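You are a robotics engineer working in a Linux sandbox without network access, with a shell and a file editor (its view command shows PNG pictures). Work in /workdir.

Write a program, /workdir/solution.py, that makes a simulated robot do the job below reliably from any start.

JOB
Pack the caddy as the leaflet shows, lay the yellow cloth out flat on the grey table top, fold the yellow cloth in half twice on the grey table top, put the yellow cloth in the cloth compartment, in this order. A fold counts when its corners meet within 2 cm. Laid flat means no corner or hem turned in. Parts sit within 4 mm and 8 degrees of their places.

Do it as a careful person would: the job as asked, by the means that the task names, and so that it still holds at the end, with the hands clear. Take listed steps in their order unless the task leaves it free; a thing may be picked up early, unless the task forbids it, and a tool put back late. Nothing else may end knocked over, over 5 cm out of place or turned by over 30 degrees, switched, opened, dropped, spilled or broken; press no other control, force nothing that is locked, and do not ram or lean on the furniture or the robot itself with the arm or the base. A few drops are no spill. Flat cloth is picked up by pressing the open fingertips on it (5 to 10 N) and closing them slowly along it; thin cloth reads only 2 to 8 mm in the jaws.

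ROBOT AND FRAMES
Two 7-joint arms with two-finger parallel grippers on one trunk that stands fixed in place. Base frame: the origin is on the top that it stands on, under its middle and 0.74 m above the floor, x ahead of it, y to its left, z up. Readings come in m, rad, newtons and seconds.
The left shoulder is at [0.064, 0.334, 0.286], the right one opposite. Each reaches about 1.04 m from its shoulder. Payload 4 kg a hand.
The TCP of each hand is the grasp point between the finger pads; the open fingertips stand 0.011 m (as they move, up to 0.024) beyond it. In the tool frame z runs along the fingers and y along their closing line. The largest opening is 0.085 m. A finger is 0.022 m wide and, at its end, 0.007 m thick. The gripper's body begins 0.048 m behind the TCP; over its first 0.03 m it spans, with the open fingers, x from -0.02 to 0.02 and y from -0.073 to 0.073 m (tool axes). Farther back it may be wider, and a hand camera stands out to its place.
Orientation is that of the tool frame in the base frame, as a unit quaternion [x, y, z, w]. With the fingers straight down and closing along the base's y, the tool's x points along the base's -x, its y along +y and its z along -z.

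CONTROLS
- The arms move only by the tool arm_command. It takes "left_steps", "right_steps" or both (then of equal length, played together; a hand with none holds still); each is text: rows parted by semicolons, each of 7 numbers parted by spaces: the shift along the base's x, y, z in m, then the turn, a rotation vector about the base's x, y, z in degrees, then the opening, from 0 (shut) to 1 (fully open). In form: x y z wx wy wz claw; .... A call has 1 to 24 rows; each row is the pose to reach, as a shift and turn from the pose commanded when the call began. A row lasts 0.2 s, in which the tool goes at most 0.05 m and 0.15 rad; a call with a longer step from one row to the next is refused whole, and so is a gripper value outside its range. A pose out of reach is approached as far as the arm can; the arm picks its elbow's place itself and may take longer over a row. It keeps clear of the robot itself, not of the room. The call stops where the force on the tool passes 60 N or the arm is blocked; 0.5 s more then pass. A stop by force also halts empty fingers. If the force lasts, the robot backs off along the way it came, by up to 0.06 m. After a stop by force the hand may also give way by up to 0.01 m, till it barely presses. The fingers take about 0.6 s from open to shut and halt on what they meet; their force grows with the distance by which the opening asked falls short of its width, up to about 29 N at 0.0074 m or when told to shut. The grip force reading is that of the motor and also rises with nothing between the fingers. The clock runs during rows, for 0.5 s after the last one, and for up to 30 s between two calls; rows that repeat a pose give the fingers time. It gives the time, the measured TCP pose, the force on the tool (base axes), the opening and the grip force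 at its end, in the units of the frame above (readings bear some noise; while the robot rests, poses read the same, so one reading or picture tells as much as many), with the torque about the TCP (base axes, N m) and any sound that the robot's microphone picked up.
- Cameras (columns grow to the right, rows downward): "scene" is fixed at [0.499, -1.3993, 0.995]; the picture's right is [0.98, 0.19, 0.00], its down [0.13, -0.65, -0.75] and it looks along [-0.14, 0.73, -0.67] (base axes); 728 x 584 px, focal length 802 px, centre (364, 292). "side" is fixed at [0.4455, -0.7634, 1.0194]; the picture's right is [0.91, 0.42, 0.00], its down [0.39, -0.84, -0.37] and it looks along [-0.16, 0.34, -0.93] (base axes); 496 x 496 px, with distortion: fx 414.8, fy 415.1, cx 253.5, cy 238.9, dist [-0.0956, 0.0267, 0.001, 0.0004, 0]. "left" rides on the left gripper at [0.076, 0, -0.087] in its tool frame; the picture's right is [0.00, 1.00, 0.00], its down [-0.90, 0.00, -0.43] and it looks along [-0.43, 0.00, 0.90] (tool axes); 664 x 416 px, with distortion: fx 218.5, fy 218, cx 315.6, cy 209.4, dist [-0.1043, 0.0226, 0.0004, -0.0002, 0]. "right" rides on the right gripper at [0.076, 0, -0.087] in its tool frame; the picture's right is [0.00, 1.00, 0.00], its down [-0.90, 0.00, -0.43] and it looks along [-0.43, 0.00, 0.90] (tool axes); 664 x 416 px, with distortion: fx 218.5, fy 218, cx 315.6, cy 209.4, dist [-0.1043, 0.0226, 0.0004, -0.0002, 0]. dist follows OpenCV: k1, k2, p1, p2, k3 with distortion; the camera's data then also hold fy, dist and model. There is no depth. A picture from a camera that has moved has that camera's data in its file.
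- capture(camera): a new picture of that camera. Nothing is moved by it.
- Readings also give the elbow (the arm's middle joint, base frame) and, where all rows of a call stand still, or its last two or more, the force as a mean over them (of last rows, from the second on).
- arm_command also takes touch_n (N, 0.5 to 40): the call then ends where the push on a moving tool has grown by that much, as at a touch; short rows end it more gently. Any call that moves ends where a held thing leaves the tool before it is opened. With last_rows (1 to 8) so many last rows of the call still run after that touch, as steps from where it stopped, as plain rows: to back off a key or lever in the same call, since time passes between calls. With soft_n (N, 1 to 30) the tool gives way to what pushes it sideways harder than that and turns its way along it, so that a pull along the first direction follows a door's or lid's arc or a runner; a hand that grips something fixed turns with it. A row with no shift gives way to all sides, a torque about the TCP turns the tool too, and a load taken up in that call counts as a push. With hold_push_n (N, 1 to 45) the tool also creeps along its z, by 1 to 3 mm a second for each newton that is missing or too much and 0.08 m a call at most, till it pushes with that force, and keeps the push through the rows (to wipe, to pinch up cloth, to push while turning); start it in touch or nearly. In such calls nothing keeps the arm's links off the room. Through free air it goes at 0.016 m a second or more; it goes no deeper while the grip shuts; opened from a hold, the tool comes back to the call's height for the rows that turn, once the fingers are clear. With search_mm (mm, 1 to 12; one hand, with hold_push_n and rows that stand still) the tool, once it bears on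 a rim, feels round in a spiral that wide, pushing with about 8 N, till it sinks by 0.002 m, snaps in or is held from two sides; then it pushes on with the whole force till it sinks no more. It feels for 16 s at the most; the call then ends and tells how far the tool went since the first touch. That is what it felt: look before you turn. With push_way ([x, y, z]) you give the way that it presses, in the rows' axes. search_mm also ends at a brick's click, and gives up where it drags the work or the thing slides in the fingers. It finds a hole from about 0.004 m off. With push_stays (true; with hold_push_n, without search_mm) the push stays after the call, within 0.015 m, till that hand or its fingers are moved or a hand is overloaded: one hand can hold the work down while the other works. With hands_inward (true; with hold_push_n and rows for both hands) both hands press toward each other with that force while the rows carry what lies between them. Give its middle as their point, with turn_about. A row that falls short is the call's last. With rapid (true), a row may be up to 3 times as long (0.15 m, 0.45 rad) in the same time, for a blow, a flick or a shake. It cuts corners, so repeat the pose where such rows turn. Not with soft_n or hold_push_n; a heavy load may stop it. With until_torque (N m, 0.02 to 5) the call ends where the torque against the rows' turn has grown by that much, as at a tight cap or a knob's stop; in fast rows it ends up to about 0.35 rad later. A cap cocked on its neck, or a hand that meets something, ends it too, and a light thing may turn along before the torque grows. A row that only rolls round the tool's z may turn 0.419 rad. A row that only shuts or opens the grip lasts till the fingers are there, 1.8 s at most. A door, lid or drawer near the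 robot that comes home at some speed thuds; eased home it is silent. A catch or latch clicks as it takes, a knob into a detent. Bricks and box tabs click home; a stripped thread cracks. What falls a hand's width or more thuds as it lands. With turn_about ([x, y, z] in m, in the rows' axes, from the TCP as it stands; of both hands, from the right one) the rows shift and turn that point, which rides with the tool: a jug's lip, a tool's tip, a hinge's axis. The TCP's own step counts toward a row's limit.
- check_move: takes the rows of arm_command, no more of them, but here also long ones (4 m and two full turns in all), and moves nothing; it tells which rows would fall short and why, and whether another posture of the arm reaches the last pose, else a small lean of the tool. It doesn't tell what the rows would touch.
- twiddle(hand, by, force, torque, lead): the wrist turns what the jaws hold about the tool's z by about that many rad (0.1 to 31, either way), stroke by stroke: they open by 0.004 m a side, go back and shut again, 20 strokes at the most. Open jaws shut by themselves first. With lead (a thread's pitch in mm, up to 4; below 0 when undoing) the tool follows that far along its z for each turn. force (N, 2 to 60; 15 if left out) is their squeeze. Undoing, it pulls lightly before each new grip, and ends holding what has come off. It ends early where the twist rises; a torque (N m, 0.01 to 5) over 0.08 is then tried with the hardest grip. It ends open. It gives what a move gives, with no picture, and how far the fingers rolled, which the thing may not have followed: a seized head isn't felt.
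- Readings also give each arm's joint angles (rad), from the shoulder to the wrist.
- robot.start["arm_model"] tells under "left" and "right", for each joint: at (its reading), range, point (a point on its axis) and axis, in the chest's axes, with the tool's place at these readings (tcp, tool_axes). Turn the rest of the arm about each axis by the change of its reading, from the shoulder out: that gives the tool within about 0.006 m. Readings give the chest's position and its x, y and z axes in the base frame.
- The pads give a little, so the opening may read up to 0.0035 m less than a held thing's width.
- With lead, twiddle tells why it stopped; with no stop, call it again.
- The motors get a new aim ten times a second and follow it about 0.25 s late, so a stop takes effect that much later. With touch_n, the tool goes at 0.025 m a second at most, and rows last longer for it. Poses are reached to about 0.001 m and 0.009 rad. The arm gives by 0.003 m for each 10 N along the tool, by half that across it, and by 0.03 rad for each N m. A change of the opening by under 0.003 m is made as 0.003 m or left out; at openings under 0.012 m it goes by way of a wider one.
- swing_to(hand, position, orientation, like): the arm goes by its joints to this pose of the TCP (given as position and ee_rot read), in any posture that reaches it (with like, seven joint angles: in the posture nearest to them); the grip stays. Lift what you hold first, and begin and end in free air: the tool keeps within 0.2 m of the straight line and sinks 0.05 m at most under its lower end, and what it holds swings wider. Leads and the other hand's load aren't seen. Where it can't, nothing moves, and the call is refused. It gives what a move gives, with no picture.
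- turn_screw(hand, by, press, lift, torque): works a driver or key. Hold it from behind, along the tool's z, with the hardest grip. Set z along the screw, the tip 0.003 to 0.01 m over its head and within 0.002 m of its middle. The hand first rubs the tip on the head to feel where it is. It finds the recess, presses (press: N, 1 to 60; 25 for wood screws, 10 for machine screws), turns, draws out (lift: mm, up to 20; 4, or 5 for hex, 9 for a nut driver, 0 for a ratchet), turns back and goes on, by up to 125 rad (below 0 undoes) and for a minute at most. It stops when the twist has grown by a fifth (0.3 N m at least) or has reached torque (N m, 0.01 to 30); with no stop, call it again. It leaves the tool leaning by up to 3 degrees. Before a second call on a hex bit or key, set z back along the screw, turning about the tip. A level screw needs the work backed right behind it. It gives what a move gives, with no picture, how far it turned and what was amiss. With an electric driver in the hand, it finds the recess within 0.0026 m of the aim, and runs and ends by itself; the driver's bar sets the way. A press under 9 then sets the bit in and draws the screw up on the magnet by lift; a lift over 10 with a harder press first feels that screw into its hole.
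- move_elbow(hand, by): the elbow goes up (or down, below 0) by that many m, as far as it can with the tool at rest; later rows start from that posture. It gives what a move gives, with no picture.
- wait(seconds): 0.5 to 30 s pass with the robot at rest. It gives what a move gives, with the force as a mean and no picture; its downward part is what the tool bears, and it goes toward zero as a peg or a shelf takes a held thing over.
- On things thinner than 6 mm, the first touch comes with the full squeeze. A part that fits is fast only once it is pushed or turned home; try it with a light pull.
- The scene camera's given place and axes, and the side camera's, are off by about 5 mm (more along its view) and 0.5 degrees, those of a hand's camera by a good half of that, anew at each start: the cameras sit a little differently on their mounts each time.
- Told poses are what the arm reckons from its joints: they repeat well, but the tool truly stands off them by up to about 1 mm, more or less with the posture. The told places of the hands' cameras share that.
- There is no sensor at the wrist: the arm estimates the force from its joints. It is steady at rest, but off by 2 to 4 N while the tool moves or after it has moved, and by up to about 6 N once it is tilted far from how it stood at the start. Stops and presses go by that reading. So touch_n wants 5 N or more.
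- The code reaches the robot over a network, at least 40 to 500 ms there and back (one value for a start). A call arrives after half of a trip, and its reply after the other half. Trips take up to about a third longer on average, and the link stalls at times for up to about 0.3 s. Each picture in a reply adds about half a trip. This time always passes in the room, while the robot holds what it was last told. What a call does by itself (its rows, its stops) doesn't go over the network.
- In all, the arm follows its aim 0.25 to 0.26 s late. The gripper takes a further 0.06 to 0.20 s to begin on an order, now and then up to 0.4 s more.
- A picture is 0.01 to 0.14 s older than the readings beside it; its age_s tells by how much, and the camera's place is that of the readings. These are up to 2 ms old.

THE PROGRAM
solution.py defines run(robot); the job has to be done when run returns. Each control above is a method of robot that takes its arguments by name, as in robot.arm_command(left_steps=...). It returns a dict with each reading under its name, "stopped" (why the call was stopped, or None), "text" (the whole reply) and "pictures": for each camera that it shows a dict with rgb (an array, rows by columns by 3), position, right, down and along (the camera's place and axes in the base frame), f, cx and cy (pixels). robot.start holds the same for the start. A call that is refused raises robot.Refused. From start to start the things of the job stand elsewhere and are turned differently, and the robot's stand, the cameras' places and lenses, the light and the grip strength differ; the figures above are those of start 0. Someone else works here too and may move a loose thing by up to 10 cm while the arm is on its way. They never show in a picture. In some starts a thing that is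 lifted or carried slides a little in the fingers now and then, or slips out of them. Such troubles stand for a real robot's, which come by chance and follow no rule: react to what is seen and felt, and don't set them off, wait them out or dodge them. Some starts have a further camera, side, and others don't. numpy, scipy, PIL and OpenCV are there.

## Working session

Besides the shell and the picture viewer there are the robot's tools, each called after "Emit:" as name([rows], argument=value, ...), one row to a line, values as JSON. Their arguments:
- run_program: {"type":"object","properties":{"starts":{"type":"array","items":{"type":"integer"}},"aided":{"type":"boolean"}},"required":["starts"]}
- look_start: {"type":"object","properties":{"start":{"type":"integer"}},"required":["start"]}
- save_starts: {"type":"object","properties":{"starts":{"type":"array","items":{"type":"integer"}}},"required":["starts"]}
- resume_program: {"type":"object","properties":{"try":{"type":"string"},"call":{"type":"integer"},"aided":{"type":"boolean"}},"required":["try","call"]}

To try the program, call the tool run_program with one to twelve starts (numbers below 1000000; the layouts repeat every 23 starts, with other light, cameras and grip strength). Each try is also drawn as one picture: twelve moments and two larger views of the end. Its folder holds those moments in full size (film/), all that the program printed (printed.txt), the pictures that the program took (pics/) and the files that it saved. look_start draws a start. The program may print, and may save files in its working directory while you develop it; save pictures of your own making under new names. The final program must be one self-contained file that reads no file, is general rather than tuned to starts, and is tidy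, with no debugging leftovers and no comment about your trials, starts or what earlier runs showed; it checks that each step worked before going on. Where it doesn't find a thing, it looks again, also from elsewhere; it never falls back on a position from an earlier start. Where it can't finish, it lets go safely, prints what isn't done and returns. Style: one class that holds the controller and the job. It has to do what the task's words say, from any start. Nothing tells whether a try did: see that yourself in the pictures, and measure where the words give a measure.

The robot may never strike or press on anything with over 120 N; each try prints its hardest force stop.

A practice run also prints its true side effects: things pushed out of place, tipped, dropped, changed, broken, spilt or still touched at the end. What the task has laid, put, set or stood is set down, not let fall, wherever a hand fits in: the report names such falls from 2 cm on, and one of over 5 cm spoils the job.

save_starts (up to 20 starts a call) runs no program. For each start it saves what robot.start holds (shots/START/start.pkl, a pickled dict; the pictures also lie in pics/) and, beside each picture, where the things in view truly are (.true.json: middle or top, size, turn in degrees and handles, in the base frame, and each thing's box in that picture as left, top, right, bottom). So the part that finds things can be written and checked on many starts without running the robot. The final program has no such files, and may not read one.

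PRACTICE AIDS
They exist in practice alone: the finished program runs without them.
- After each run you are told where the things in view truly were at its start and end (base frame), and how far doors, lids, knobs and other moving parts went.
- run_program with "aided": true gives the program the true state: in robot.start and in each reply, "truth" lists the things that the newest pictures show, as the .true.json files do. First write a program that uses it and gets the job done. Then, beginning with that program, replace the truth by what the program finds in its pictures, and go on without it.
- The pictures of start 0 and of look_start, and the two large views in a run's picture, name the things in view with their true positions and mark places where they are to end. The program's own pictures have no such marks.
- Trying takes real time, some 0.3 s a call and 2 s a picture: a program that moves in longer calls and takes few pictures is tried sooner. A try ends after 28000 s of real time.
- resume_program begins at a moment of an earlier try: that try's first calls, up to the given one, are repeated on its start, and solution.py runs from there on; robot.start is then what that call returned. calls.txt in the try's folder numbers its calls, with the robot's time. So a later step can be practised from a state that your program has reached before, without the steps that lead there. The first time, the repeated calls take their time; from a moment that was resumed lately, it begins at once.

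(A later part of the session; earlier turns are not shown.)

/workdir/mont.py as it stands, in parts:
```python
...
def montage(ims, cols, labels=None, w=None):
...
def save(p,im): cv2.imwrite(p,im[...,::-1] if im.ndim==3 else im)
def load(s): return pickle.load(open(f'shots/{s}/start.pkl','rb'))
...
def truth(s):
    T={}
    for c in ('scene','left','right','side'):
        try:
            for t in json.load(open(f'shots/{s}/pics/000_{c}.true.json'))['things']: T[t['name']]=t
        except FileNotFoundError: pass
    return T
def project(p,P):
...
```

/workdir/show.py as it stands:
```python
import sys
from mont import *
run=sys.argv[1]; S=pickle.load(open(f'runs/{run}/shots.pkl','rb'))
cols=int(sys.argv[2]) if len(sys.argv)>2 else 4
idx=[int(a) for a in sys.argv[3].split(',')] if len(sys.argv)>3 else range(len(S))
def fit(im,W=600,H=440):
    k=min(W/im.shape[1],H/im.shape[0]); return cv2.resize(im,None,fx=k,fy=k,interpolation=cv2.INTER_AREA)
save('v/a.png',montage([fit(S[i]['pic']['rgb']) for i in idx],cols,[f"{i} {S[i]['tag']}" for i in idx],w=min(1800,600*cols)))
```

View /workdir/v/a.png

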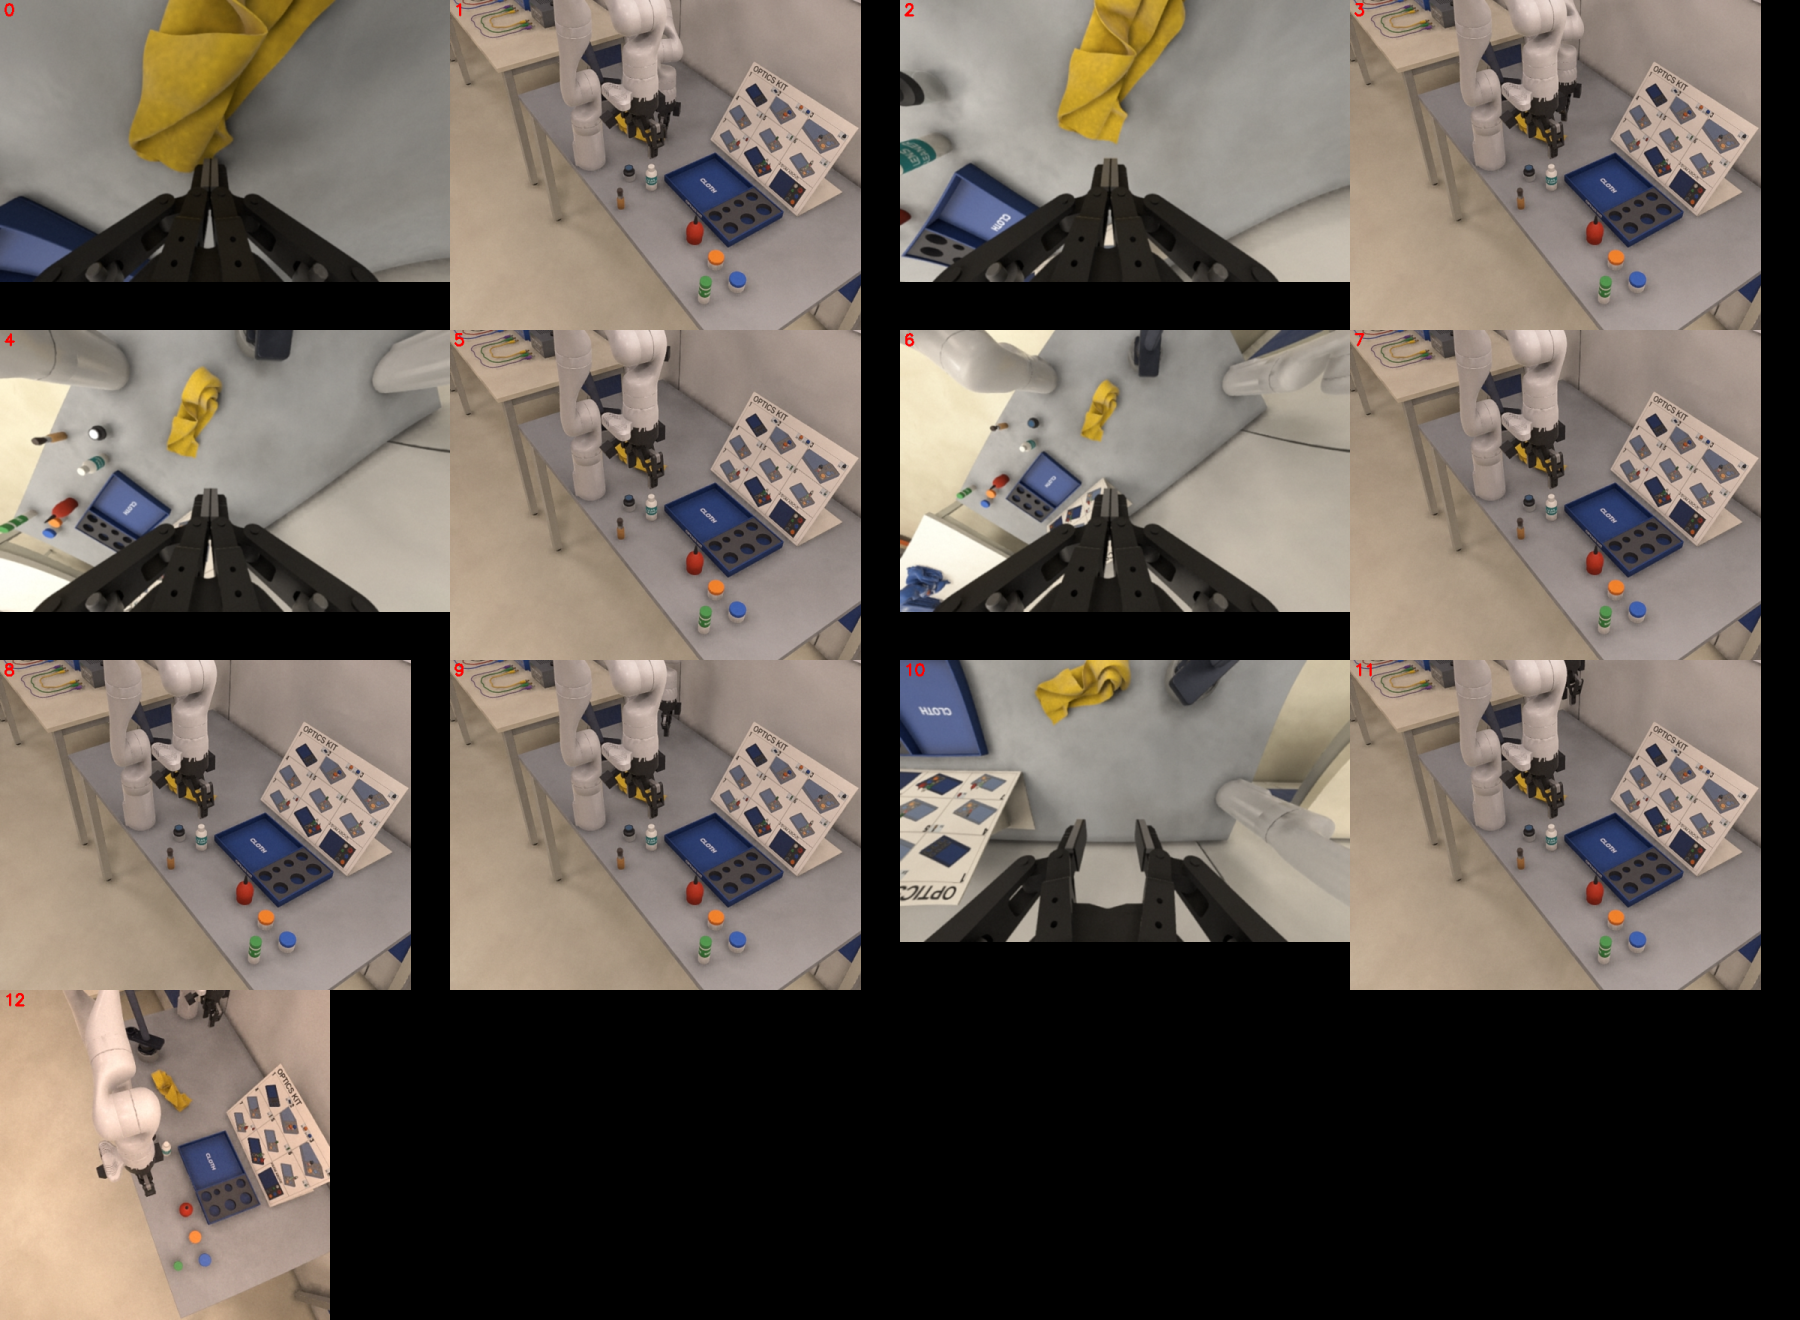

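```bash
cd /workdir; python3 show.py 004_start3 4 0,2,4,6,5,8,9,10,11,12; grep -o "own_corners.*" runs/004_start3/printed.txt | uniq; sed -n 5,6p runs/004_start3/printed.txt
```

```text
own_corners': [[0.081, -0.141, 0.001], [0.176, -0.188, 0.001], [0.306, -0.206, 0.0], [0.15, -0.268, 0.001]], 'lies_open': 0.23}
own_corners': [[0.091, -0.144, 0.001], [0.177, -0.192, 0.001], [0.304, -0.203, 0.071], [0.179, -0.276, 0.002]], 'lies_open': 0.23}
own_corners': [[0.068, -0.174, 0.002], [0.255, -0.091, 0.054], [0.238, -0.099, 0.271], [0.183, -0.072, 0.017]], 'lies_open': 0.21}
own_corners': [[0.173, -0.15, 0.095], [0.253, -0.077, 0.233], [0.238, -0.098, 0.451], [0.157, -0.097, 0.199]], 'lies_open': 0.14}
own_corners': [[0.161, -0.145, 0.095], [0.258, -0.089, 0.235], [0.238, -0.098, 0.452], [0.158, -0.087, 0.199]], 'lies_open': 0.14}
own_corners': [[0.201, -0.174, 0.004], [0.21, 0.019, 0.001], [0.236, 0.179, 0.048], [0.168, -0.029, 0.001]], 'lies_open': 0.46}
own_corners': [[0.201, -0.174, 0.004], [0.21, 0.019, 0.001], [0.216, 0.206, 0.001], [0.168, -0.029, 0.001]], 'lies_open': 0.47}
[5] t=8.6 rt=5.7 left p=[0.2863, -0.2042, 0.0247] err=[ 0.1  0.4 11.5] aerr=0.2 F=[0.8, -1.0, 0.5] w=0.0304 gf=0.3 q=[1.159, 0.937, -0.017, 1.328, 0.017, 0.878, 1.96] stop=stopped in row 4 (left hand): the force on the tool changed by as much as was asked; the commanded pose now lies on the row's line, as far along as the tool got pics=[]
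[6] t=11.8 rt=12.1 left p=[0.287, -0.2062, 0.0251] err=[ 0.7 -2.   0.4] aerr=0.4 F=[0.5, -0.8, 6.7] w=0.0016 gf=42.5 q=[1.154, 0.939, -0.023, 1.321, 0.017, 0.88, 1.962] stop=None pics=[]
```

View /workdir/v/a.png

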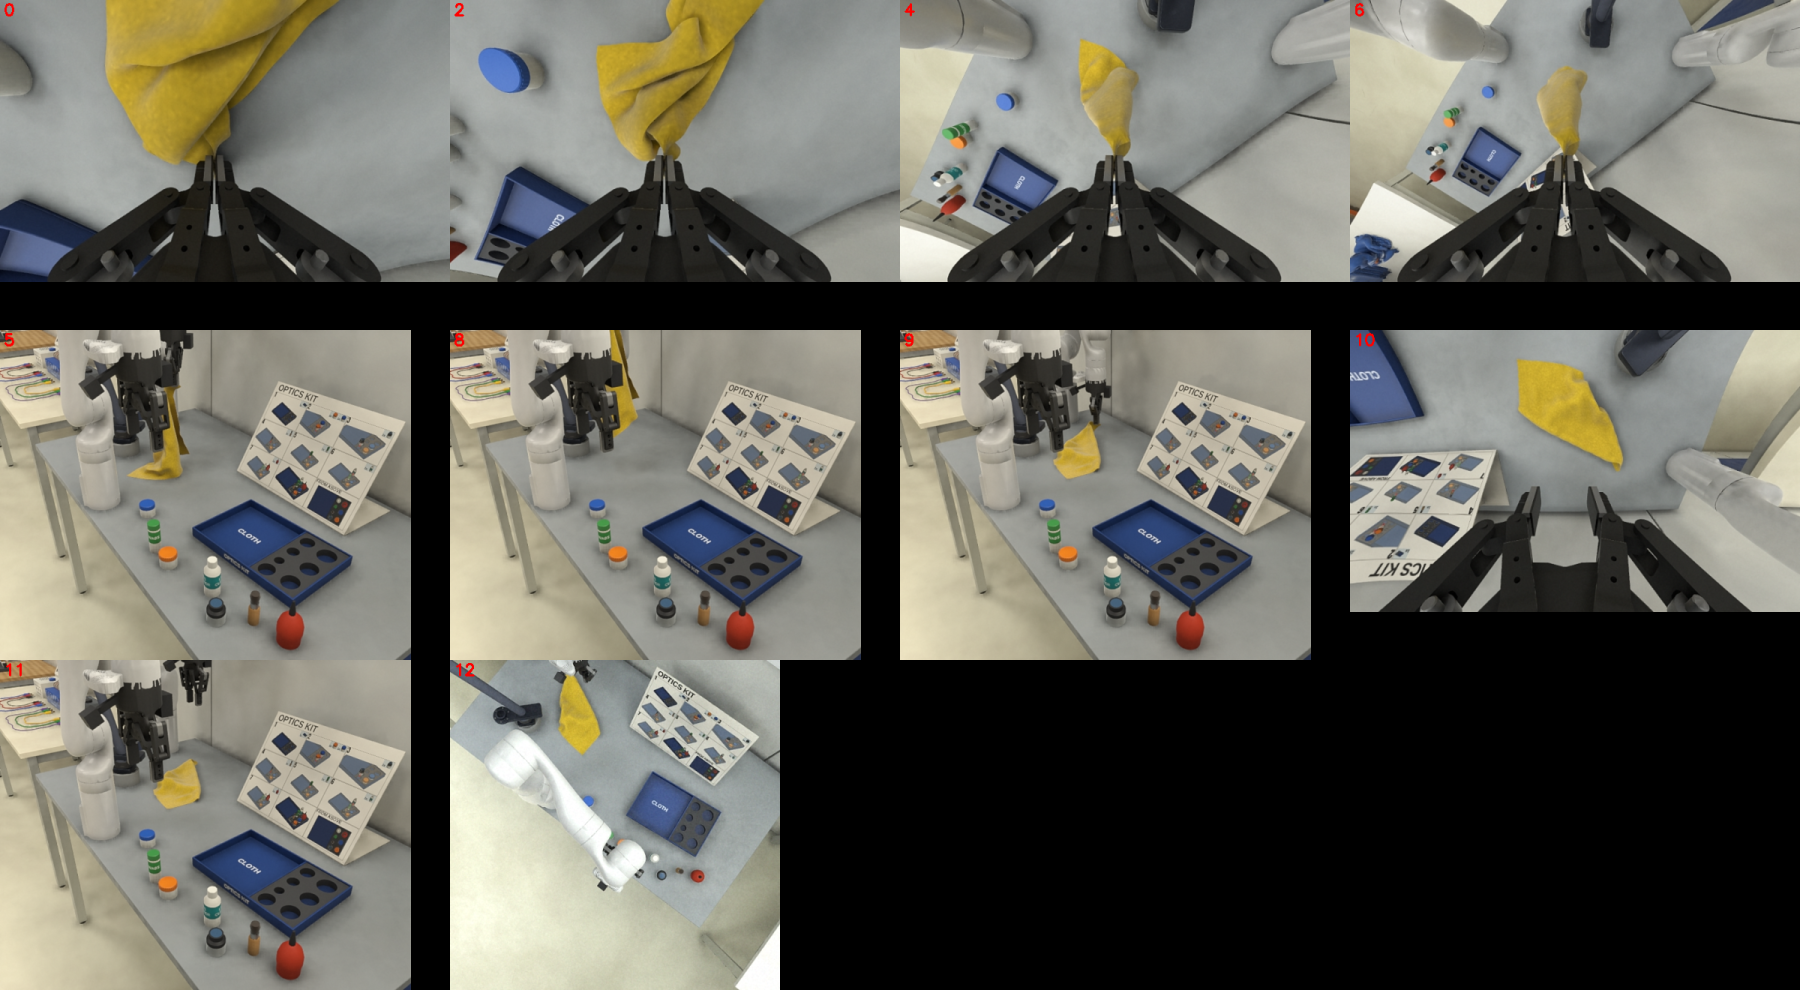

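```bash
cd /workdir; cat > m1.py <<'E'
from mont import *
S=1000; im=np.full((1000,1000,3),255,np.uint8)
def px(p): return (int(500-p[1]*S*1.0-100),int(800-p[0]*S))
def box(c,sz,yaw,col):
    a=np.radians(yaw); e=np.array([[np.cos(a),np.sin(a)],[-np.sin(a),np.cos(a)]])
    P=[np.array(c[:2])+e[0]*sz[0]/2*i+e[1]*sz[1]/2*j for i,j in((1,1),(1,-1),(-1,-1),(-1,1))]
    cv2.polylines(im,[np.array([px(p) for p in P])],True,col,1)
for g in np.arange(-1,1,0.1):
    cv2.line(im,px((g,-1)),px((g,1)),(230,230,230)); cv2.line(im,px((-1,g)),px((1,g)),(230,230,230))
for s in range(23):
    T=truth(s)
    box(T['leaflet']['centre'],T['leaflet']['size'],T['leaflet']['yaw'],(255,0,0))
    box(T['optics caddy']['centre'],T['optics caddy']['size'],T['optics caddy']['yaw'],(0,0,255))
    box(T['grey table top']['top'],T['grey table top']['size'],-45,(0,0,0))
    cv2.polylines(im,[np.array([px(p) for p in T['yellow cloth']['corners']])],True,(200,170,0),1)
    for k,t in T.items():
        if 'size' in t and t['size'][0]<0.06: cv2.circle(im,px(t['centre']),3,(0,150,0),-1)
for b in((0.06,0.33),(0.06,-0.33)):
    cv2.circle(im,px(b),47,(0,0,0),2); cv2.circle(im,px(b),230,(120,120,120),1)
cv2.circle(im,px((0,0)),50,(0,0,0),2)
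save('v/a.png',im)
P=np.array([[t['centre'][:2] for k,t in sorted(truth(s).items()) if 'size' in t and t['size'][0]<0.06] for s in range(23)])
D=np.linalg.norm(P[:,:,None]-P[:,None],axis=-1)+np.eye(7)*9
print(np.sort(D.min((1,2))).round(3)); print(np.sort(np.linalg.norm(P-[0.06,-0.33],axis=-1).ravel())[:20].round(3))
# pictures of mast and gripper
ims=[]
for s,c in((9,'scene'),(2,'scene'),(4,'scene')):
    ims.append(load(s)['pictures'][c]['rgb'][:400,:520])
save('v/b.png',montage([cv2.resize(i,None,fx=1.3,fy=1.3,interpolation=cv2.INTER_CUBIC) for i in ims],3))
E
python3 m1.py
```

```text
[0.06  0.061 0.062 0.063 0.064 0.068 0.068 0.068 0.07  0.071 0.071 0.072
 0.075 0.075 0.077 0.078 0.079 0.081 0.084 0.087 0.089 0.097 0.113]
[0.086 0.096 0.113 0.116 0.129 0.139 0.142 0.147 0.147 0.151 0.153 0.154
 0.163 0.166 0.166 0.166 0.171 0.184 0.185 0.185]
```

View /workdir/v/a.png

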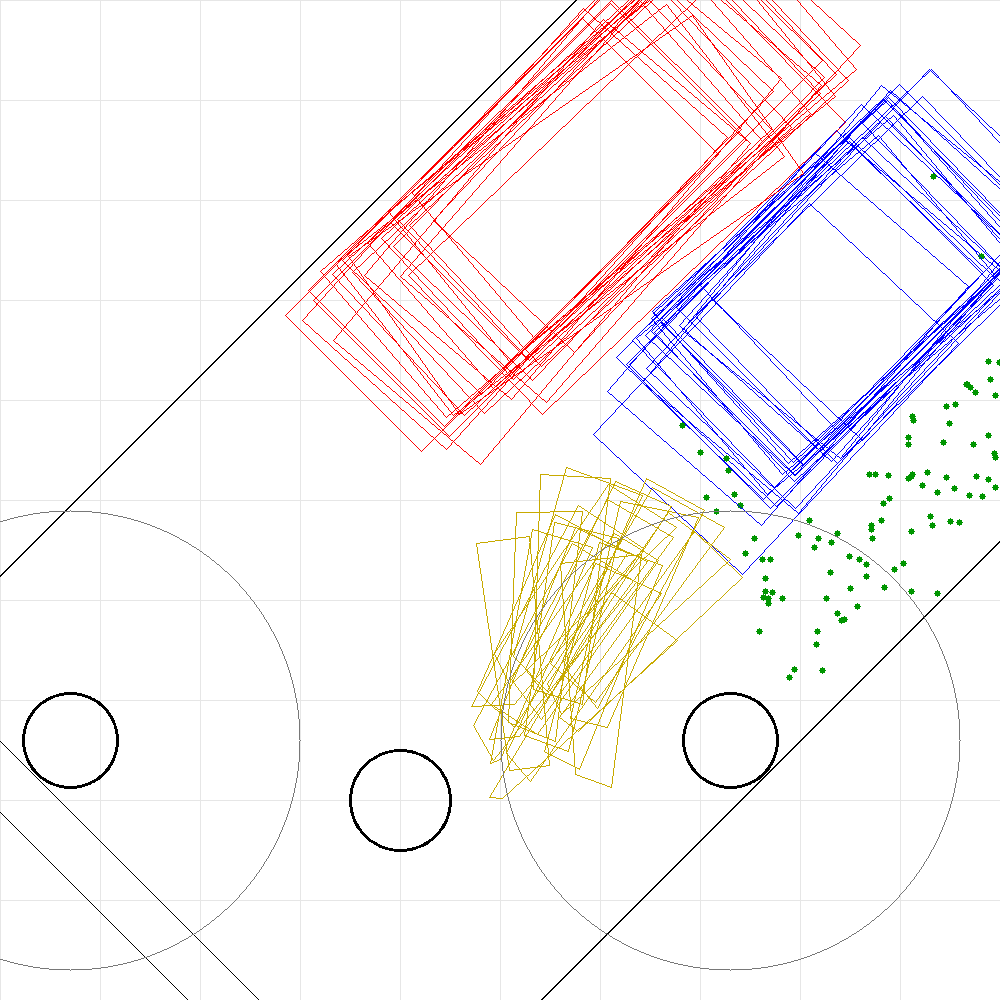

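View /workdir/v/b.png

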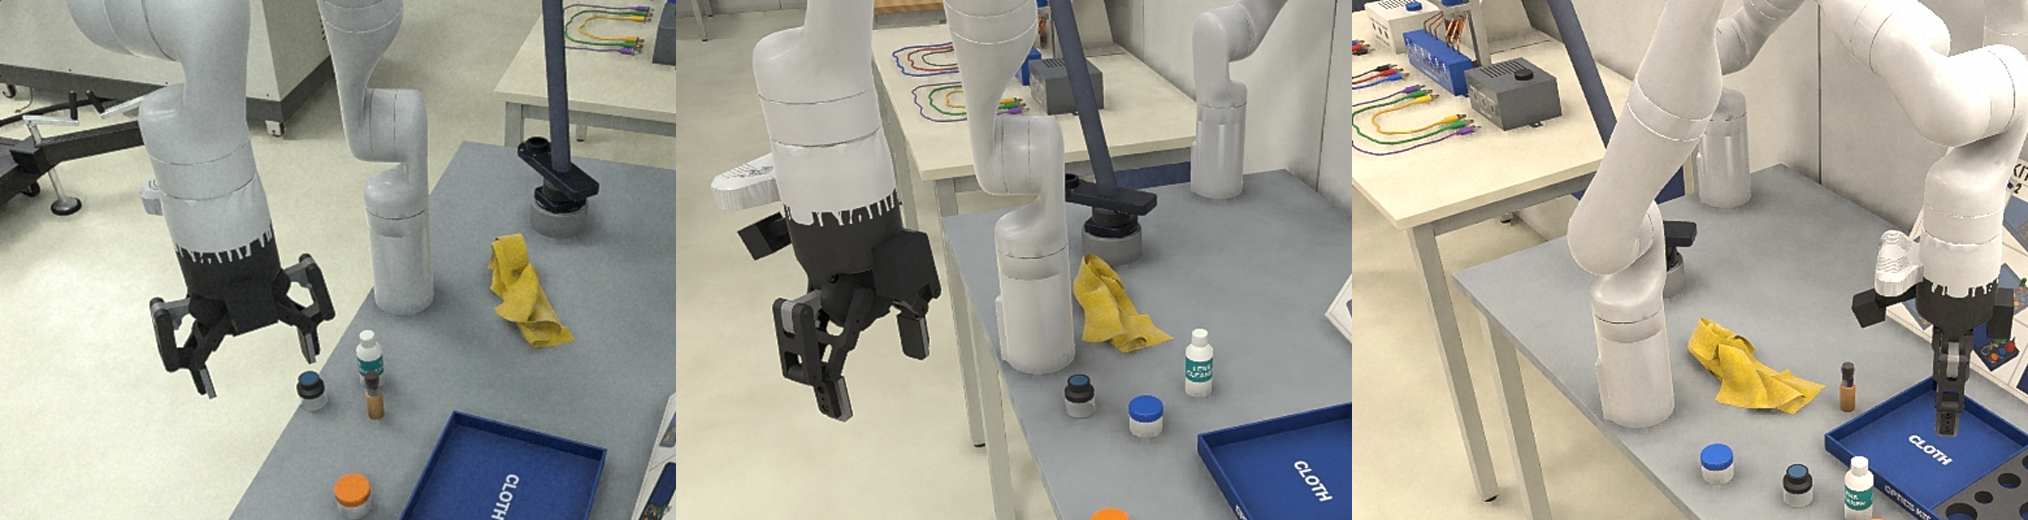

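```bash
cd /workdir; cat > dev.py <<'E'
import numpy as np, time, pickle, json, cv2, sys
from scipy.spatial.transform import Rotation as Rot
from mont import project
BASE={'left':np.array([0.06,0.33]),'right':np.array([0.06,-0.33])}
H=('left','right')
LOG=open('log.txt','w')
def log(*a): print(*a,file=LOG,flush=True)
def rot(yaw,lean=(0,0)):
    return Rot.from_rotvec([-lean[1],lean[0],0])*Rot.from_euler('z',yaw)*Rot.from_quat([0,1,0,0])
def unrot(R):
    b=-R.apply([0,0,1]); n=np.hypot(b[0],b[1]); lean=b[:2]/max(n,1e-9)*np.arctan2(n,b[2])
    x=(Rot.from_rotvec([-lean[1],lean[0],0]).inv()*R).apply([-1,0,0])
    return np.arctan2(x[1],x[0]),lean
def ext(w):
    s=-0.094+w/2/0.0571
    return 0.024-0.0571*(1-np.sqrt(1-s*s))
def things(r): return {a['name']:a for a in r['truth']}
def bearing(h,p): d=np.array(p[:2])-BASE[h]; return np.arctan2(d[1],d[0])
def rel(h,p,yaw): return (yaw-bearing(h,p))%(2*np.pi)
def unit(v): v=np.array(v,float); return v/np.linalg.norm(v)
def ang(v): return np.arctan2(v[1],v[0])
def dirv(a): return np.array([np.cos(a),np.sin(a)])
def P3(xy,z): return np.array([xy[0],xy[1],z])
def autolean(h,p):
    d=np.array(p[:2])-BASE[h]; r=np.linalg.norm(d)
    for t in np.arange(0,0.8,0.02):
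        if np.hypot(r+0.31*np.sin(t),p[2]+0.31*np.cos(t)-0.286)>0.262: break
    return d/r*t
class Dev:
    def __init__(s,robot):
        s.r=robot; s.last=robot.start; s.n=0; s.shots=[]
        s.g={h:robot.start[h+'_width'] if robot.start[h+'_grip_force']<5 else 0 for h in H}
    def p(s,h): return np.array(s.last[h+'_position'])
    def R(s,h): return Rot.from_quat(s.last[h+'_ee_rot'])
    def path(s,h,p=None,yaw=None,lean=None,g=None,step=0.04,n=None,polar=False,frm=None):
        p0,R0,g0=frm or (s.p(h),s.R(h),s.g[h]); y0,l0=unrot(R0)
        p=p0 if p is None else np.array(p,float); yaw=y0 if yaw is None else yaw; lean=l0 if lean is None else np.array(lean); g=g0 if g is None else g
        a0=bearing(h,p0); a1=bearing(h,p); y0=a0+rel(h,p0,y0); y1=a1+rel(h,p,yaw)
        r0=np.linalg.norm(p0[:2]-BASE[h]); r1=np.linalg.norm(p[:2]-BASE[h])
        n=n or int(max(1,np.ceil(np.linalg.norm(p-p0)*(1.15 if polar else 1)/step),np.ceil((abs(y1-y0)+np.linalg.norm(lean-l0))/0.14)))
        out=[]
        for t in np.arange(1,n+1)/n:
            q=p0+(p-p0)*t
            if polar: q[:2]=BASE[h]+(r0+(r1-r0)*t)*dirv(a0+(a1-a0)*t)
            out.append((q,rot(y0+(y1-y0)*t,l0+(lean-l0)*t),g0+(g-g0)*t))
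        return out
    def play(s,paths,**kw):
        n=max(len(v) for v in paths.values())
        paths={h:v+[v[-1]]*(n-len(v)) for h,v in paths.items()}
        for a in range(0,n,24):
            args={}
            for h,v in paths.items():
                args[h+'_steps']='; '.join(' '.join('%.5f'%x for x in [*(p-s.p(h)),*(R*s.R(h).inv()).as_rotvec(degrees=True),min(1,max(0,g/0.085))]) for p,R,g in v[a:a+24])
            t=time.time()
            s.last=r=s.r.arm_command(**args,**kw); s.n+=1
            for h,v in paths.items():
                p,R,s.g[h]=v[a:a+24][-1]
                e=s.p(h)-p
                log(f"[{s.n}] t={r['time']:.1f} rt={time.time()-t:.1f} {h} p={r[h+'_position']} e={np.round(e*1000,1)} ae={np.degrees((s.R(h)*R.inv()).magnitude()):.1f} F={r[h+'_wrist_force']} w={r[h+'_width']} gf={r[h+'_grip_force']} q={np.round(r[h+'_joint angles'],1).tolist()} {str(r['stopped'] or '')[:110]}")
            if r['stopped']: break
        return r
    def move(s,h,p=None,yaw=None,lean=None,g=None,step=0.04,n=None,polar=False,**kw):
        return s.play({h:s.path(h,p,yaw,lean,g,step,n,polar)},**kw)
    def both(s,goals,step=0.04,n=None,**kw):
        """goals: hand -> dict(p,yaw,lean,g)"""
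        n=n or max(len(s.path(h,step=step,**a)) for h,a in goals.items())
        return s.play({h:s.path(h,n=n,**a) for h,a in goals.items()},**kw)
    def cap(s,c,tag=''):
        r=s.r.capture(camera=c); s.n+=1
        p=r['pictures'][c]
        t=things(r).get('yellow cloth') if 'truth' in r else None
        s.shots.append(dict(cam=c,tag=tag,pic=p,truth=r.get('truth'),read=s.last))
        log(f'[{s.n}] cap {len(s.shots)-1} {c} {tag}',t and (t['own_corners'],t['lies_open'],t['top_z']))
        s.cl=t
        return p
    def dump(s):
        for a in s.shots: a['read']={k:v for k,v in a['read'].items() if k not in('pictures','truth')}
        pickle.dump(s.shots,open('shots.pkl','wb'))
    def pinch(d,h,xy,yaw,w=0.03,push=7,lean=None,n=8):
        lean=autolean(h,P3(xy,0.025)) if lean is None else lean
        off=-rot(yaw,lean).apply([0,0,ext(w)])
        tip=P3(xy,0.011*np.sin(np.linalg.norm(lean)))
        d.move(h,tip+off+[0,0,0.09],yaw,lean,w,polar=True)
        d.move(h,tip+off+[0,0,0.006],yaw,lean)
        d.move(h,tip+off+[0,0,-0.01],step=0.004,touch_n=5)
        d.move(h,g=0,n=n,hold_push_n=push)
        return d.last[h+'_width']
RES=0.001
def grid(x0=-0.05,x1=0.5,y0=-0.35,y1=0.35,z=0.001,res=RES):
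    X,Y=np.meshgrid(np.arange(x1,x0,-res),np.arange(y1,y0,-res),indexing='ij')
    return np.dstack([X,Y,np.full_like(X,z)])
def topview(p,G=None):
    G=grid() if G is None else G
    m=project(p,G).astype(np.float32)
    return cv2.remap(p['rgb'],m[...,0],m[...,1],cv2.INTER_LINEAR)
def toxy(pts): pts=np.array(pts,float); return np.stack([0.5-pts[...,1]*RES,0.35-pts[...,0]*RES],-1)
def topx(xy): return (int(round((0.35-xy[1])/RES)),int(round((0.5-xy[0])/RES)))
def yellow(im):
    hsv=cv2.cvtColor(im,cv2.COLOR_RGB2HSV)
    return ((hsv[...,0]>16)&(hsv[...,0]<34)&(hsv[...,1]>90)&(hsv[...,2]>40)).astype(np.uint8)
def outline(p):
    m=cv2.morphologyEx(yellow(topview(p)),cv2.MORPH_OPEN,np.ones((3,3)))
    cs,_=cv2.findContours(m,cv2.RETR_EXTERNAL,cv2.CHAIN_APPROX_NONE)
    return toxy(max(cs,key=cv2.contourArea)[:,0])
E
cat > top.py <<'E'
import sys,os
from mont import *
import io,builtins
_o=builtins.open
os.chdir('v'); import dev; os.chdir('..')
from dev import topview,topx
def sheet(runs,sel,cols,w=1800):
    ims=[];lab=[]
    for run in runs:
        S=pickle.load(open(f'runs/{run}/shots.pkl','rb'))
        for i,s in enumerate(S):
            if sel and not sel(i,s): continue
            if s['tag'].startswith('T'):
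                im=topview(s['pic']); t={a['name']:a for a in s['truth'] or []}.get('yellow cloth')
                if t:
                    for k,c in enumerate(t['own_corners']): cv2.circle(im,topx(c),4,(255,0,0),1); cv2.putText(im,str(k),topx(c),0,0.8,(0,0,255),2)
                    lab.append(f"{run[9:]}:{i} {s['tag']} {t['lies_open']}")
                else: lab.append(f"{run[9:]}:{i} {s['tag']}")
            else:
                im=s['pic']['rgb']; k=min(700/im.shape[1],550/im.shape[0]); im=cv2.resize(im,None,fx=k,fy=k); lab.append(f"{run[9:]}:{i} {s['tag']}")
            ims.append(im)
    save('v/a.png',montage(ims,cols,lab,w=min(w,700*cols)))
if __name__=='__main__':
    import glob
    runs=sorted(os.path.basename(r) for r in glob.glob(f'runs/{sys.argv[1]}*'))
    pat=sys.argv[3] if len(sys.argv)>3 else ''
    import re
    sheet(runs,lambda i,s:re.search(pat,s['tag']),int(sys.argv[2]))
E
cat > solution.py <<'E'
import sys, os, traceback
sys.path.insert(0,'/workdir')
from dev import *
def job(d):
    T=things(d.r.start)
    C=np.array(T['yellow cloth']['own_corners'])[:,:2]; m=np.array(T['yellow cloth']['centre'])[:2]
    d.move('right',[0.4,-0.4,0.35],np.radians(100),polar=True)
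    d.move('left',[0.22,-0.15,0.3],np.radians(60),polar=True)
    o=outline(d.cap('left','T0'))
    c=C[2]; near=o[np.linalg.norm(o-c,axis=1)<0.05]; v=unit(near.mean(0)-c)
    for ins in (0.022,0.035,0.05):
        y=ang(v); y=y if 0.3<rel('left',c,y)<3.4 else y+np.pi
        if d.pinch('left',c+v*ins,y,0.03)>0.0005: break
    d.move('left',P3(d.p('left'),0.15))
    d.move('left',[0.2,-0.15,0.44],np.radians(90),(0,0)); d.cap('scene','hang')
    d.move('left',[0.21,-0.15,0.38]); d.move('left',[0.27,0.2,0.04],step=0.03)
    d.move('right',[0.22,-0.12,0.27],np.radians(120),polar=True)
    o=outline(d.cap('right','T1'))
    L=d.p('left')[:2]
    i=np.argmax(np.linalg.norm(o-L,axis=1)); A=o[i]
    k=i
    cand=[]
    for sg in (1,-1):
        k=i
        while np.linalg.norm(o[k%len(o)]-A)<0.075: k+=sg
        cand.append(unit(o[k%len(o)]-A))
    e,f=sorted(cand,key=lambda a:-a[0])
    nrm=unit(f-e*(f@e))
    P=A+e*0.075+nrm*0.018
    y=ang(e); y=y if 0.5<rel('right',P,y)<3.6 else y+np.pi
    d.pinch('right',P,y,0.03)
    dist=np.hypot(0.26,0.28-0.085)+0.0
    d.both({'left':dict(p=P3(d.p('left'),0.1)),'right':dict(p=P3(d.p('right'),0.1))})
    ml=np.array([0.34,0.02])
    d.both({'left':dict(p=P3(ml+[0,dist/2],0.32)),'right':dict(p=P3(ml-[0,dist/2],0.32),lean=(0,0))}); d.cap('scene','two'); d.cap('side','two')
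    d.both({'left':dict(p=P3(ml+[0,dist/2],0.27)),'right':dict(p=P3(ml-[0,dist/2],0.27))})
    ml=np.array([0.11,0.0]); a=P3(ml+[0,dist/2],0.04); b=P3(ml-[0,dist/2],0.04)
    d.both({'left':dict(p=a,lean=autolean('left',a)),'right':dict(p=b,lean=autolean('right',b))},step=0.03)
    d.move('right',g=0.03,n=2); d.move('right',P3(d.p('right'),0.15))
    d.move('right',[0.28,-0.08,0.27],np.radians(120),(0,0),polar=True)
    o=outline(d.cap('right','T2'))
def run(robot):
    d=Dev(robot)
    try: job(d)
    except Exception: traceback.print_exc()
    d.dump()
E
```

```text
(no output)
```

Emit:
run_program(starts=[0,1,3,5], aided=true)

```text
start 0: the program ran to its end; ended at 70 s after 32 calls; force stops 0; side effects: lens cloth is still touched; picture: runs/005_start0/film.png
truly, at the start (base frame, m): optics caddy middle [0.496, -0.417, 0.014], turned -46.0 degrees; air blower middle [0.439, -0.588, 0.049], turned -85.0 degrees; lens cleaner bottle middle [0.28, -0.409, 0.044], turned 97.0 degrees; swab tube middle [0.488, -0.771, 0.04], turned 165.0 degrees; lens brush middle [0.209, -0.511, 0.037], turned -151.0 degrees; magnifying loupe middle [0.202, -0.382, 0.022], turned -99.0 degrees; blue cover glass pot middle [0.564, -0.718, 0.018], turned -150.0 degrees; orange cover glass pot middle [0.505, -0.662, 0.018], turned 15.0 degrees; yellow cloth middle [0.158, -0.142, 0.018], its own corners [[0.085, -0.124, 0.001], [0.147, -0.155, 0.001], [0.286, -0.155, 0.001], [0.166, -0.186, 0.015]], 20% lying open; grey table top top [0.354, -0.212, 0.0], turned -45.0 degrees; cloth compartment top [0.453, -0.373, 0.006], turned -46.0 degrees; leaflet middle [0.647, -0.229, 0.133], turned -47.0 degrees
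truly, at the end (base frame, m): optics caddy middle [0.496, -0.417, 0.014], turned -46.0 degrees; air blower middle [0.439, -0.588, 0.049], turned -85.0 degrees; lens cleaner bottle middle [0.28, -0.409, 0.044], turned 97.0 degrees; swab tube middle [0.488, -0.771, 0.04], turned 165.0 degrees; lens brush middle [0.209, -0.511, 0.037], turned -151.0 degrees; magnifying loupe middle [0.202, -0.382, 0.022], turned -99.0 degrees; blue cover glass pot middle [0.564, -0.718, 0.018], turned -150.0 degrees; orange cover glass pot middle [0.505, -0.662, 0.018], turned 15.0 degrees; yellow cloth middle [0.219, 0.134, 0.012], its own corners [[0.34, 0.078, 0.042], [0.285, 0.181, 0.004], [0.232, 0.227, 0.01], [0.218, 0.139, 0.032]], 32% lying open; grey table top top [0.354, -0.212, 0.0], turned -45.0 degrees; cloth compartment top [0.453, -0.373, 0.006], turned -46.0 degrees; leaflet middle [0.647, -0.229, 0.133], turned -47.0 degrees

start 1: the program ran to its end; ended at 52 s after 28 calls; force stops 0; side effects: lens cloth is still touched; picture: runs/005_start1/film.png
truly, at the start (base frame, m): optics caddy middle [0.478, -0.413, 0.014], turned -44.0 degrees; air blower middle [0.458, -0.642, 0.049], turned -95.0 degrees; lens cleaner bottle middle [0.391, -0.681, 0.044], turned -72.0 degrees; swab tube middle [0.394, -0.546, 0.04], turned 126.0 degrees; lens brush middle [0.202, -0.426, 0.037], turned -111.0 degrees; magnifying loupe middle [0.222, -0.365, 0.022], turned 23.0 degrees; blue cover glass pot middle [0.315, -0.522, 0.018], turned 127.0 degrees; orange cover glass pot middle [0.558, -0.744, 0.018], turned -14.0 degrees; yellow cloth middle [0.204, -0.168, 0.019], its own corners [[0.109, -0.147, 0.001], [0.204, -0.171, 0.001], [0.333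, -0.166, 0.001], [0.2, -0.229, 0.001]], 21% lying open; grey table top top [0.354, -0.212, 0.0], turned -45.0 degrees; cloth compartment top [0.433, -0.37, 0.006], turned -44.0 degrees; leaflet middle [0.634, -0.201, 0.133], turned -47.0 degrees
truly, at the end (base frame, m): optics caddy middle [0.478, -0.413, 0.014], turned -44.0 degrees; air blower middle [0.458, -0.642, 0.049], turned -95.0 degrees; lens cleaner bottle middle [0.391, -0.681, 0.044], turned -72.0 degrees; swab tube middle [0.394, -0.546, 0.04], turned 126.0 degrees; lens brush middle [0.202, -0.426, 0.037], turned -111.0 degrees; magnifying loupe middle [0.222, -0.365, 0.022], turned 23.0 degrees; blue cover glass pot middle [0.315, -0.522, 0.018], turned 127.0 degrees; orange cover glass pot middle [0.558, -0.744, 0.018], turned -14.0 degrees; yellow cloth middle [0.157, -0.013, 0.005], its own corners [[0.179, -0.208, 0.001], [0.285, 0.035, 0.022], [0.108, 0.185, 0.014], [0.187, -0.059, 0.004]], 59% lying open; grey table top top [0.354, -0.212, 0.0], turned -45.0 degrees; cloth compartment top [0.433, -0.37, 0.006], turned -44.0 degrees; leaflet middle [0.634, -0.201, 0.133], turned -47.0 degrees

start 3: the program ran to its end; ended at 53 s after 28 calls; force stops 0; side effects: lens cloth is still touched; picture: runs/005_start3/film.png
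truly, at the start (base frame, m): optics caddy middle [0.528, -0.461, 0.014], turned -39.0 degrees; air blower middle [0.582, -0.714, 0.049], turned -143.0 degrees; lens cleaner bottle middle [0.425, -0.621, 0.044], turned 12.0 degrees; swab tube middle [0.269, -0.511, 0.04], turned 87.0 degrees; lens brush middle [0.515, -0.684, 0.037], turned 127.0 degrees; magnifying loupe middle [0.445, -0.691, 0.022], turned 52.0 degrees; blue cover glass pot middle [0.202, -0.368, 0.018], turned 156.0 degrees; orange cover glass pot middle [0.312, -0.554, 0.018], turned 126.0 degrees; yellow cloth middle [0.17, -0.186, 0.019], its own corners [[0.081, -0.141, 0.001], [0.176, -0.189, 0.001], [0.301, -0.207, 0.001], [0.15, -0.268, 0.001]], 23% lying open; grey table top top [0.354, -0.212, 0.0], turned -45.0 degrees; cloth compartment top [0.48, -0.422, 0.006], turned -39.0 degrees; leaflet middle [0.624, -0.158, 0.133], turned -44.0 degrees
truly, at the end (base frame, m): optics caddy middle [0.528, -0.461, 0.014], turned -39.0 degrees; air blower middle [0.582, -0.714, 0.049], turned -143.0 degrees; lens cleaner bottle middle [0.425, -0.621, 0.044], turned 12.0 degrees; swab tube middle [0.269, -0.511, 0.04], turned 87.0 degrees; lens brush middle [0.515, -0.684, 0.037], turned 127.0 degrees; magnifying loupe middle [0.445, -0.691, 0.022], turned 52.0 degrees; blue cover glass pot middle [0.202, -0.368, 0.018], turned 156.0 degrees; orange cover glass pot middle [0.312, -0.554, 0.018], turned 126.0 degrees; yellow cloth middle [0.118, -0.015, 0.006], its own corners [[0.067, -0.208, 0.001], [0.253, -0.019, 0.004], [0.109, 0.188, 0.032], [0.197, -0.052, 0.003]], 48% lying open; grey table top top [0.354, -0.212, 0.0], turned -45.0 degrees; cloth compartment top [0.48, -0.422,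 0.006], turned -39.0 degrees; leaflet middle [0.624, -0.158, 0.133], turned -44.0 degrees

start 5: the program ran to its end; ended at 58 s after 28 calls; force stops 0; side effects: lens cloth is still touched; picture: runs/005_start5/film.png
truly, at the start (base frame, m): optics caddy middle [0.548, -0.486, 0.014], turned 133.0 degrees; air blower middle [0.5, -0.669, 0.049], turned -67.0 degrees; lens cleaner bottle middle [0.324, -0.576, 0.044], turned -158.0 degrees; swab tube middle [0.438, -0.599, 0.04], turned 111.0 degrees; lens brush middle [0.275, -0.471, 0.037], turned -96.0 degrees; magnifying loupe middle [0.241, -0.37, 0.022], turned 165.0 degrees; blue cover glass pot middle [0.39, -0.674, 0.018], turned 20.0 degrees; orange cover glass pot middle [0.639, -0.719, 0.018], turned -130.0 degrees; yellow cloth middle [0.17, -0.23, 0.016], its own corners [[0.115, -0.227, 0.001], [0.176, -0.221, 0.001], [0.299, -0.22, 0.001], [0.159, -0.3, 0.001]], 23% lying open; grey table top top [0.354, -0.212, 0.0], turned -45.0 degrees; cloth compartment top [0.59, -0.532, 0.006], turned 133.0 degrees; leaflet middle [0.619, -0.211, 0.133], turned -41.0 degrees
truly, at the end (base frame, m): optics caddy middle [0.548, -0.486, 0.014], turned 133.0 degrees; air blower middle [0.5, -0.669, 0.049], turned -67.0 degrees; lens cleaner bottle middle [0.324, -0.576, 0.044], turned -158.0 degrees; swab tube middle [0.438, -0.599, 0.04], turned 111.0 degrees; lens brush middle [0.275, -0.471, 0.037], turned -96.0 degrees; magnifying loupe middle [0.241, -0.37, 0.022], turned 165.0 degrees; blue cover glass pot middle [0.39, -0.674, 0.018], turned 20.0 degrees; orange cover glass pot middle [0.639, -0.719, 0.018], turned -130.0 degrees; yellow cloth middle [0.122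, -0.011, 0.006], its own corners [[0.067, -0.213, 0.003], [0.22, 0.005, 0.001], [0.109, 0.184, 0.036], [0.22, -0.019, 0.009]], 41% lying open; grey table top top [0.354, -0.212, 0.0], turned -45.0 degrees; cloth compartment top [0.59, -0.532, 0.006], turned 133.0 degrees; leaflet middle [0.619, -0.211, 0.133], turned -41.0 degrees
```

```bash
cd /workdir; ls -lt --time-style=full-iso runs | head -5; python3 top.py 005 4 'T1|two|T2'; cut -c1-210 runs/005_start3/log.txt | tail -22
```

```text
total 28
drwxr-xr-x 4 agent agent 4096 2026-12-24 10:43:08.484408612 +0000 005_start0
drwxr-xr-x 4 agent agent 4096 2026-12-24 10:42:20.720406597 +0000 005_start3
drwxr-xr-x 4 agent agent 4096 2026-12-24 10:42:18.208406491 +0000 005_start5
drwxr-xr-x 4 agent agent 4096 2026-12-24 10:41:58.104405643 +0000 005_start1
[11] t=21.0 rt=4.8 left p=[0.2105, -0.1505, 0.3805] e=[ 0.5 -0.5  0.5] ae=0.5 F=[1.7, 0.0, 0.4] w=0.002 gf=42.6 q=[1.4, 0.5, 0.3, 1.0, -0.1, 1.7, 0.4] 
[12] t=25.2 rt=19.5 left p=[0.2693, 0.2003, 0.039] e=[-0.7  0.3 -1. ] ae=0.2 F=[0.8, -0.5, 0.1] w=0.002 gf=43.0 q=[0.6, 0.5, 0.1, 2.5, -0.3, 0.2, 1.3] 
[13] t=28.1 rt=11.0 right p=[0.2197, -0.1205, 0.2699] e=[-0.3 -0.5 -0.1] ae=0.2 F=[-0.8, 0.3, -0.1] w=0.0851 gf=0.0 q=[0.5, -0.1, -0.4, 2.0, -0.0, 1.2, -1.9] 
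[14] cap 2 right T1 ([[0.224, -0.171, 0.001], [0.22, 0.034, 0.001], [0.269, 0.222, 0.024], [0.323, -0.049, 0.001]], 0.42, 0.025)
[15] t=32.1 rt=12.7 right p=[0.2726, -0.1106, 0.1133] e=[0.5 0.9 0.1] ae=0.2 F=[-0.4, 0.8, 0.1] w=0.0301 gf=0.1 q=[0.4, 0.4, -0.5, 2.2, 0.3, 0.6, -0.4] 
[16] t=33.5 rt=5.6 right p=[0.2718, -0.1117, 0.0293] e=[-0.3 -0.2  0.1] ae=0.2 F=[0.5, 0.8, -0.9] w=0.0301 gf=0.0 q=[0.6, 0.6, -0.3, 2.3, 0.5, 0.3, -0.6] 
[17] t=34.9 rt=6.0 right p=[0.2723, -0.1118, 0.0245] e=[ 0.2 -0.3 11.3] ae=0.1 F=[1.1, -0.9, -1.9] w=0.0301 gf=0.1 q=[0.6, 0.6, -0.3, 2.3, 0.5, 0.3, -0.6] stopped in row 3 (right hand): the force on the tool ch
[18] t=37.5 rt=13.1 right p=[0.2726, -0.1105, 0.0254] e=[0.3 1.3 0.9] ae=0.6 F=[0.1, 2.5, 4.5] w=0.002 gf=26.6 q=[0.6, 0.6, -0.3, 2.3, 0.5, 0.3, -0.6] 
[19] t=38.8 rt=8.3 left p=[0.2698, 0.2004, 0.1003] e=[0.3 0.6 0.3] ae=0.2 F=[-0.1, -1.6, 0.2] w=0.002 gf=42.3 q=[0.8, 0.3, 0.3, 2.4, -0.2, 0.5, 1.2] 
[19] t=38.8 rt=8.3 right p=[0.2727, -0.1115, 0.097] e=[ 0.1 -1.  -3. ] ae=0.3 F=[-2.2, 0.1, -3.1] w=0.002 gf=26.1 q=[0.4, 0.4, -0.5, 2.2, 0.4, 0.6, -0.5] 
[20] t=40.8 rt=12.9 left p=[0.3399, 0.1815, 0.3195] e=[-0.1 -1.  -0.5] ae=0.0 F=[-0.3, -1.9, 0.1] w=0.002 gf=42.7 q=[0.8, 0.0, 0.3, 1.8, -0.0, 1.3, 1.1] 
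[20] t=40.8 rt=12.9 right p=[0.3392, -0.143, 0.3208] e=[-0.8 -0.5  0.8] ae=0.5 F=[-0.8, 1.5, -1.3] w=0.0016 gf=26.1 q=[0.1, 0.1, -0.5, 1.7, 0.1, 1.3, 0.1] 
[21] cap 3 scene two ([[0.326, -0.185, 0.288], [0.339, -0.027, 0.132], [0.34, 0.204, 0.304], [0.358, -0.06, 0.21]], 0.21, 0.307)
[22] cap 4 side two ([[0.326, -0.185, 0.288], [0.35, -0.026, 0.131], [0.339, 0.204, 0.304], [0.358, -0.06, 0.21]], 0.22, 0.307)
[23] t=42.9 rt=6.3 left p=[0.3399, 0.1828, 0.2699] e=[-0.1  0.3 -0.1] ae=0.2 F=[0.6, -0.6, 0.6] w=0.002 gf=43.0 q=[0.8, 0.1, 0.3, 1.9, -0.0, 1.2, 1.1] 
[23] t=42.9 rt=6.3 right p=[0.3403, -0.1422, 0.2694] e=[ 0.3  0.3 -0.6] ae=0.2 F=[0.9, 2.5, -0.1] w=0.0016 gf=26.1 q=[0.1, 0.2, -0.5, 1.8, 0.1, 1.2, 0.0] 
[24] t=45.9 rt=17.3 left p=[0.109, 0.163, 0.0398] e=[-1.   0.5 -0.2] ae=0.5 F=[1.3, -1.7, -0.1] w=0.002 gf=42.8 q=[1.3, 0.5, 0.1, 2.5, -0.1, 0.4, 0.4] 
[24] t=45.9 rt=17.3 right p=[0.1102, -0.1628, 0.0396] e=[ 0.2 -0.3 -0.4] ae=0.3 F=[1.3, 0.2, 0.2] w=0.0016 gf=26.0 q=[0.9, 0.6, -0.4, 2.4, 0.5, 0.5, -1.1] 
[25] t=47.5 rt=7.1 right p=[0.11, -0.163, 0.0404] e=[-0.2 -0.2  0.8] ae=0.0 F=[2.1, -1.3, 0.2] w=0.0301 gf=0.0 q=[0.9, 0.6, -0.5, 2.5, 0.5, 0.5, -1.1] 
[26] t=49.0 rt=5.4 right p=[0.11, -0.1627, 0.1494] e=[ 0.   0.3 -0.6] ae=0.2 F=[0.9, -0.5, 0.3] w=0.0301 gf=0.0 q=[0.7, 0.2, -0.7, 2.3, 0.2, 0.9, -0.8] 
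[27] t=52.8 rt=10.9 right p=[0.2802, -0.0799, 0.2709] e=[0.2 0.1 0.9] ae=0.2 F=[-1.2, -1.7, 0.1] w=0.0301 gf=0.1 q=[0.5, 0.1, -0.3, 1.9, 0.0, 1.2, -1.9] 
[28] cap 5 right T2 ([[0.067, -0.208, 0.001], [0.253, -0.019, 0.004], [0.109, 0.188, 0.032], [0.197, -0.052, 0.003]], 0.48, 0.032)
```

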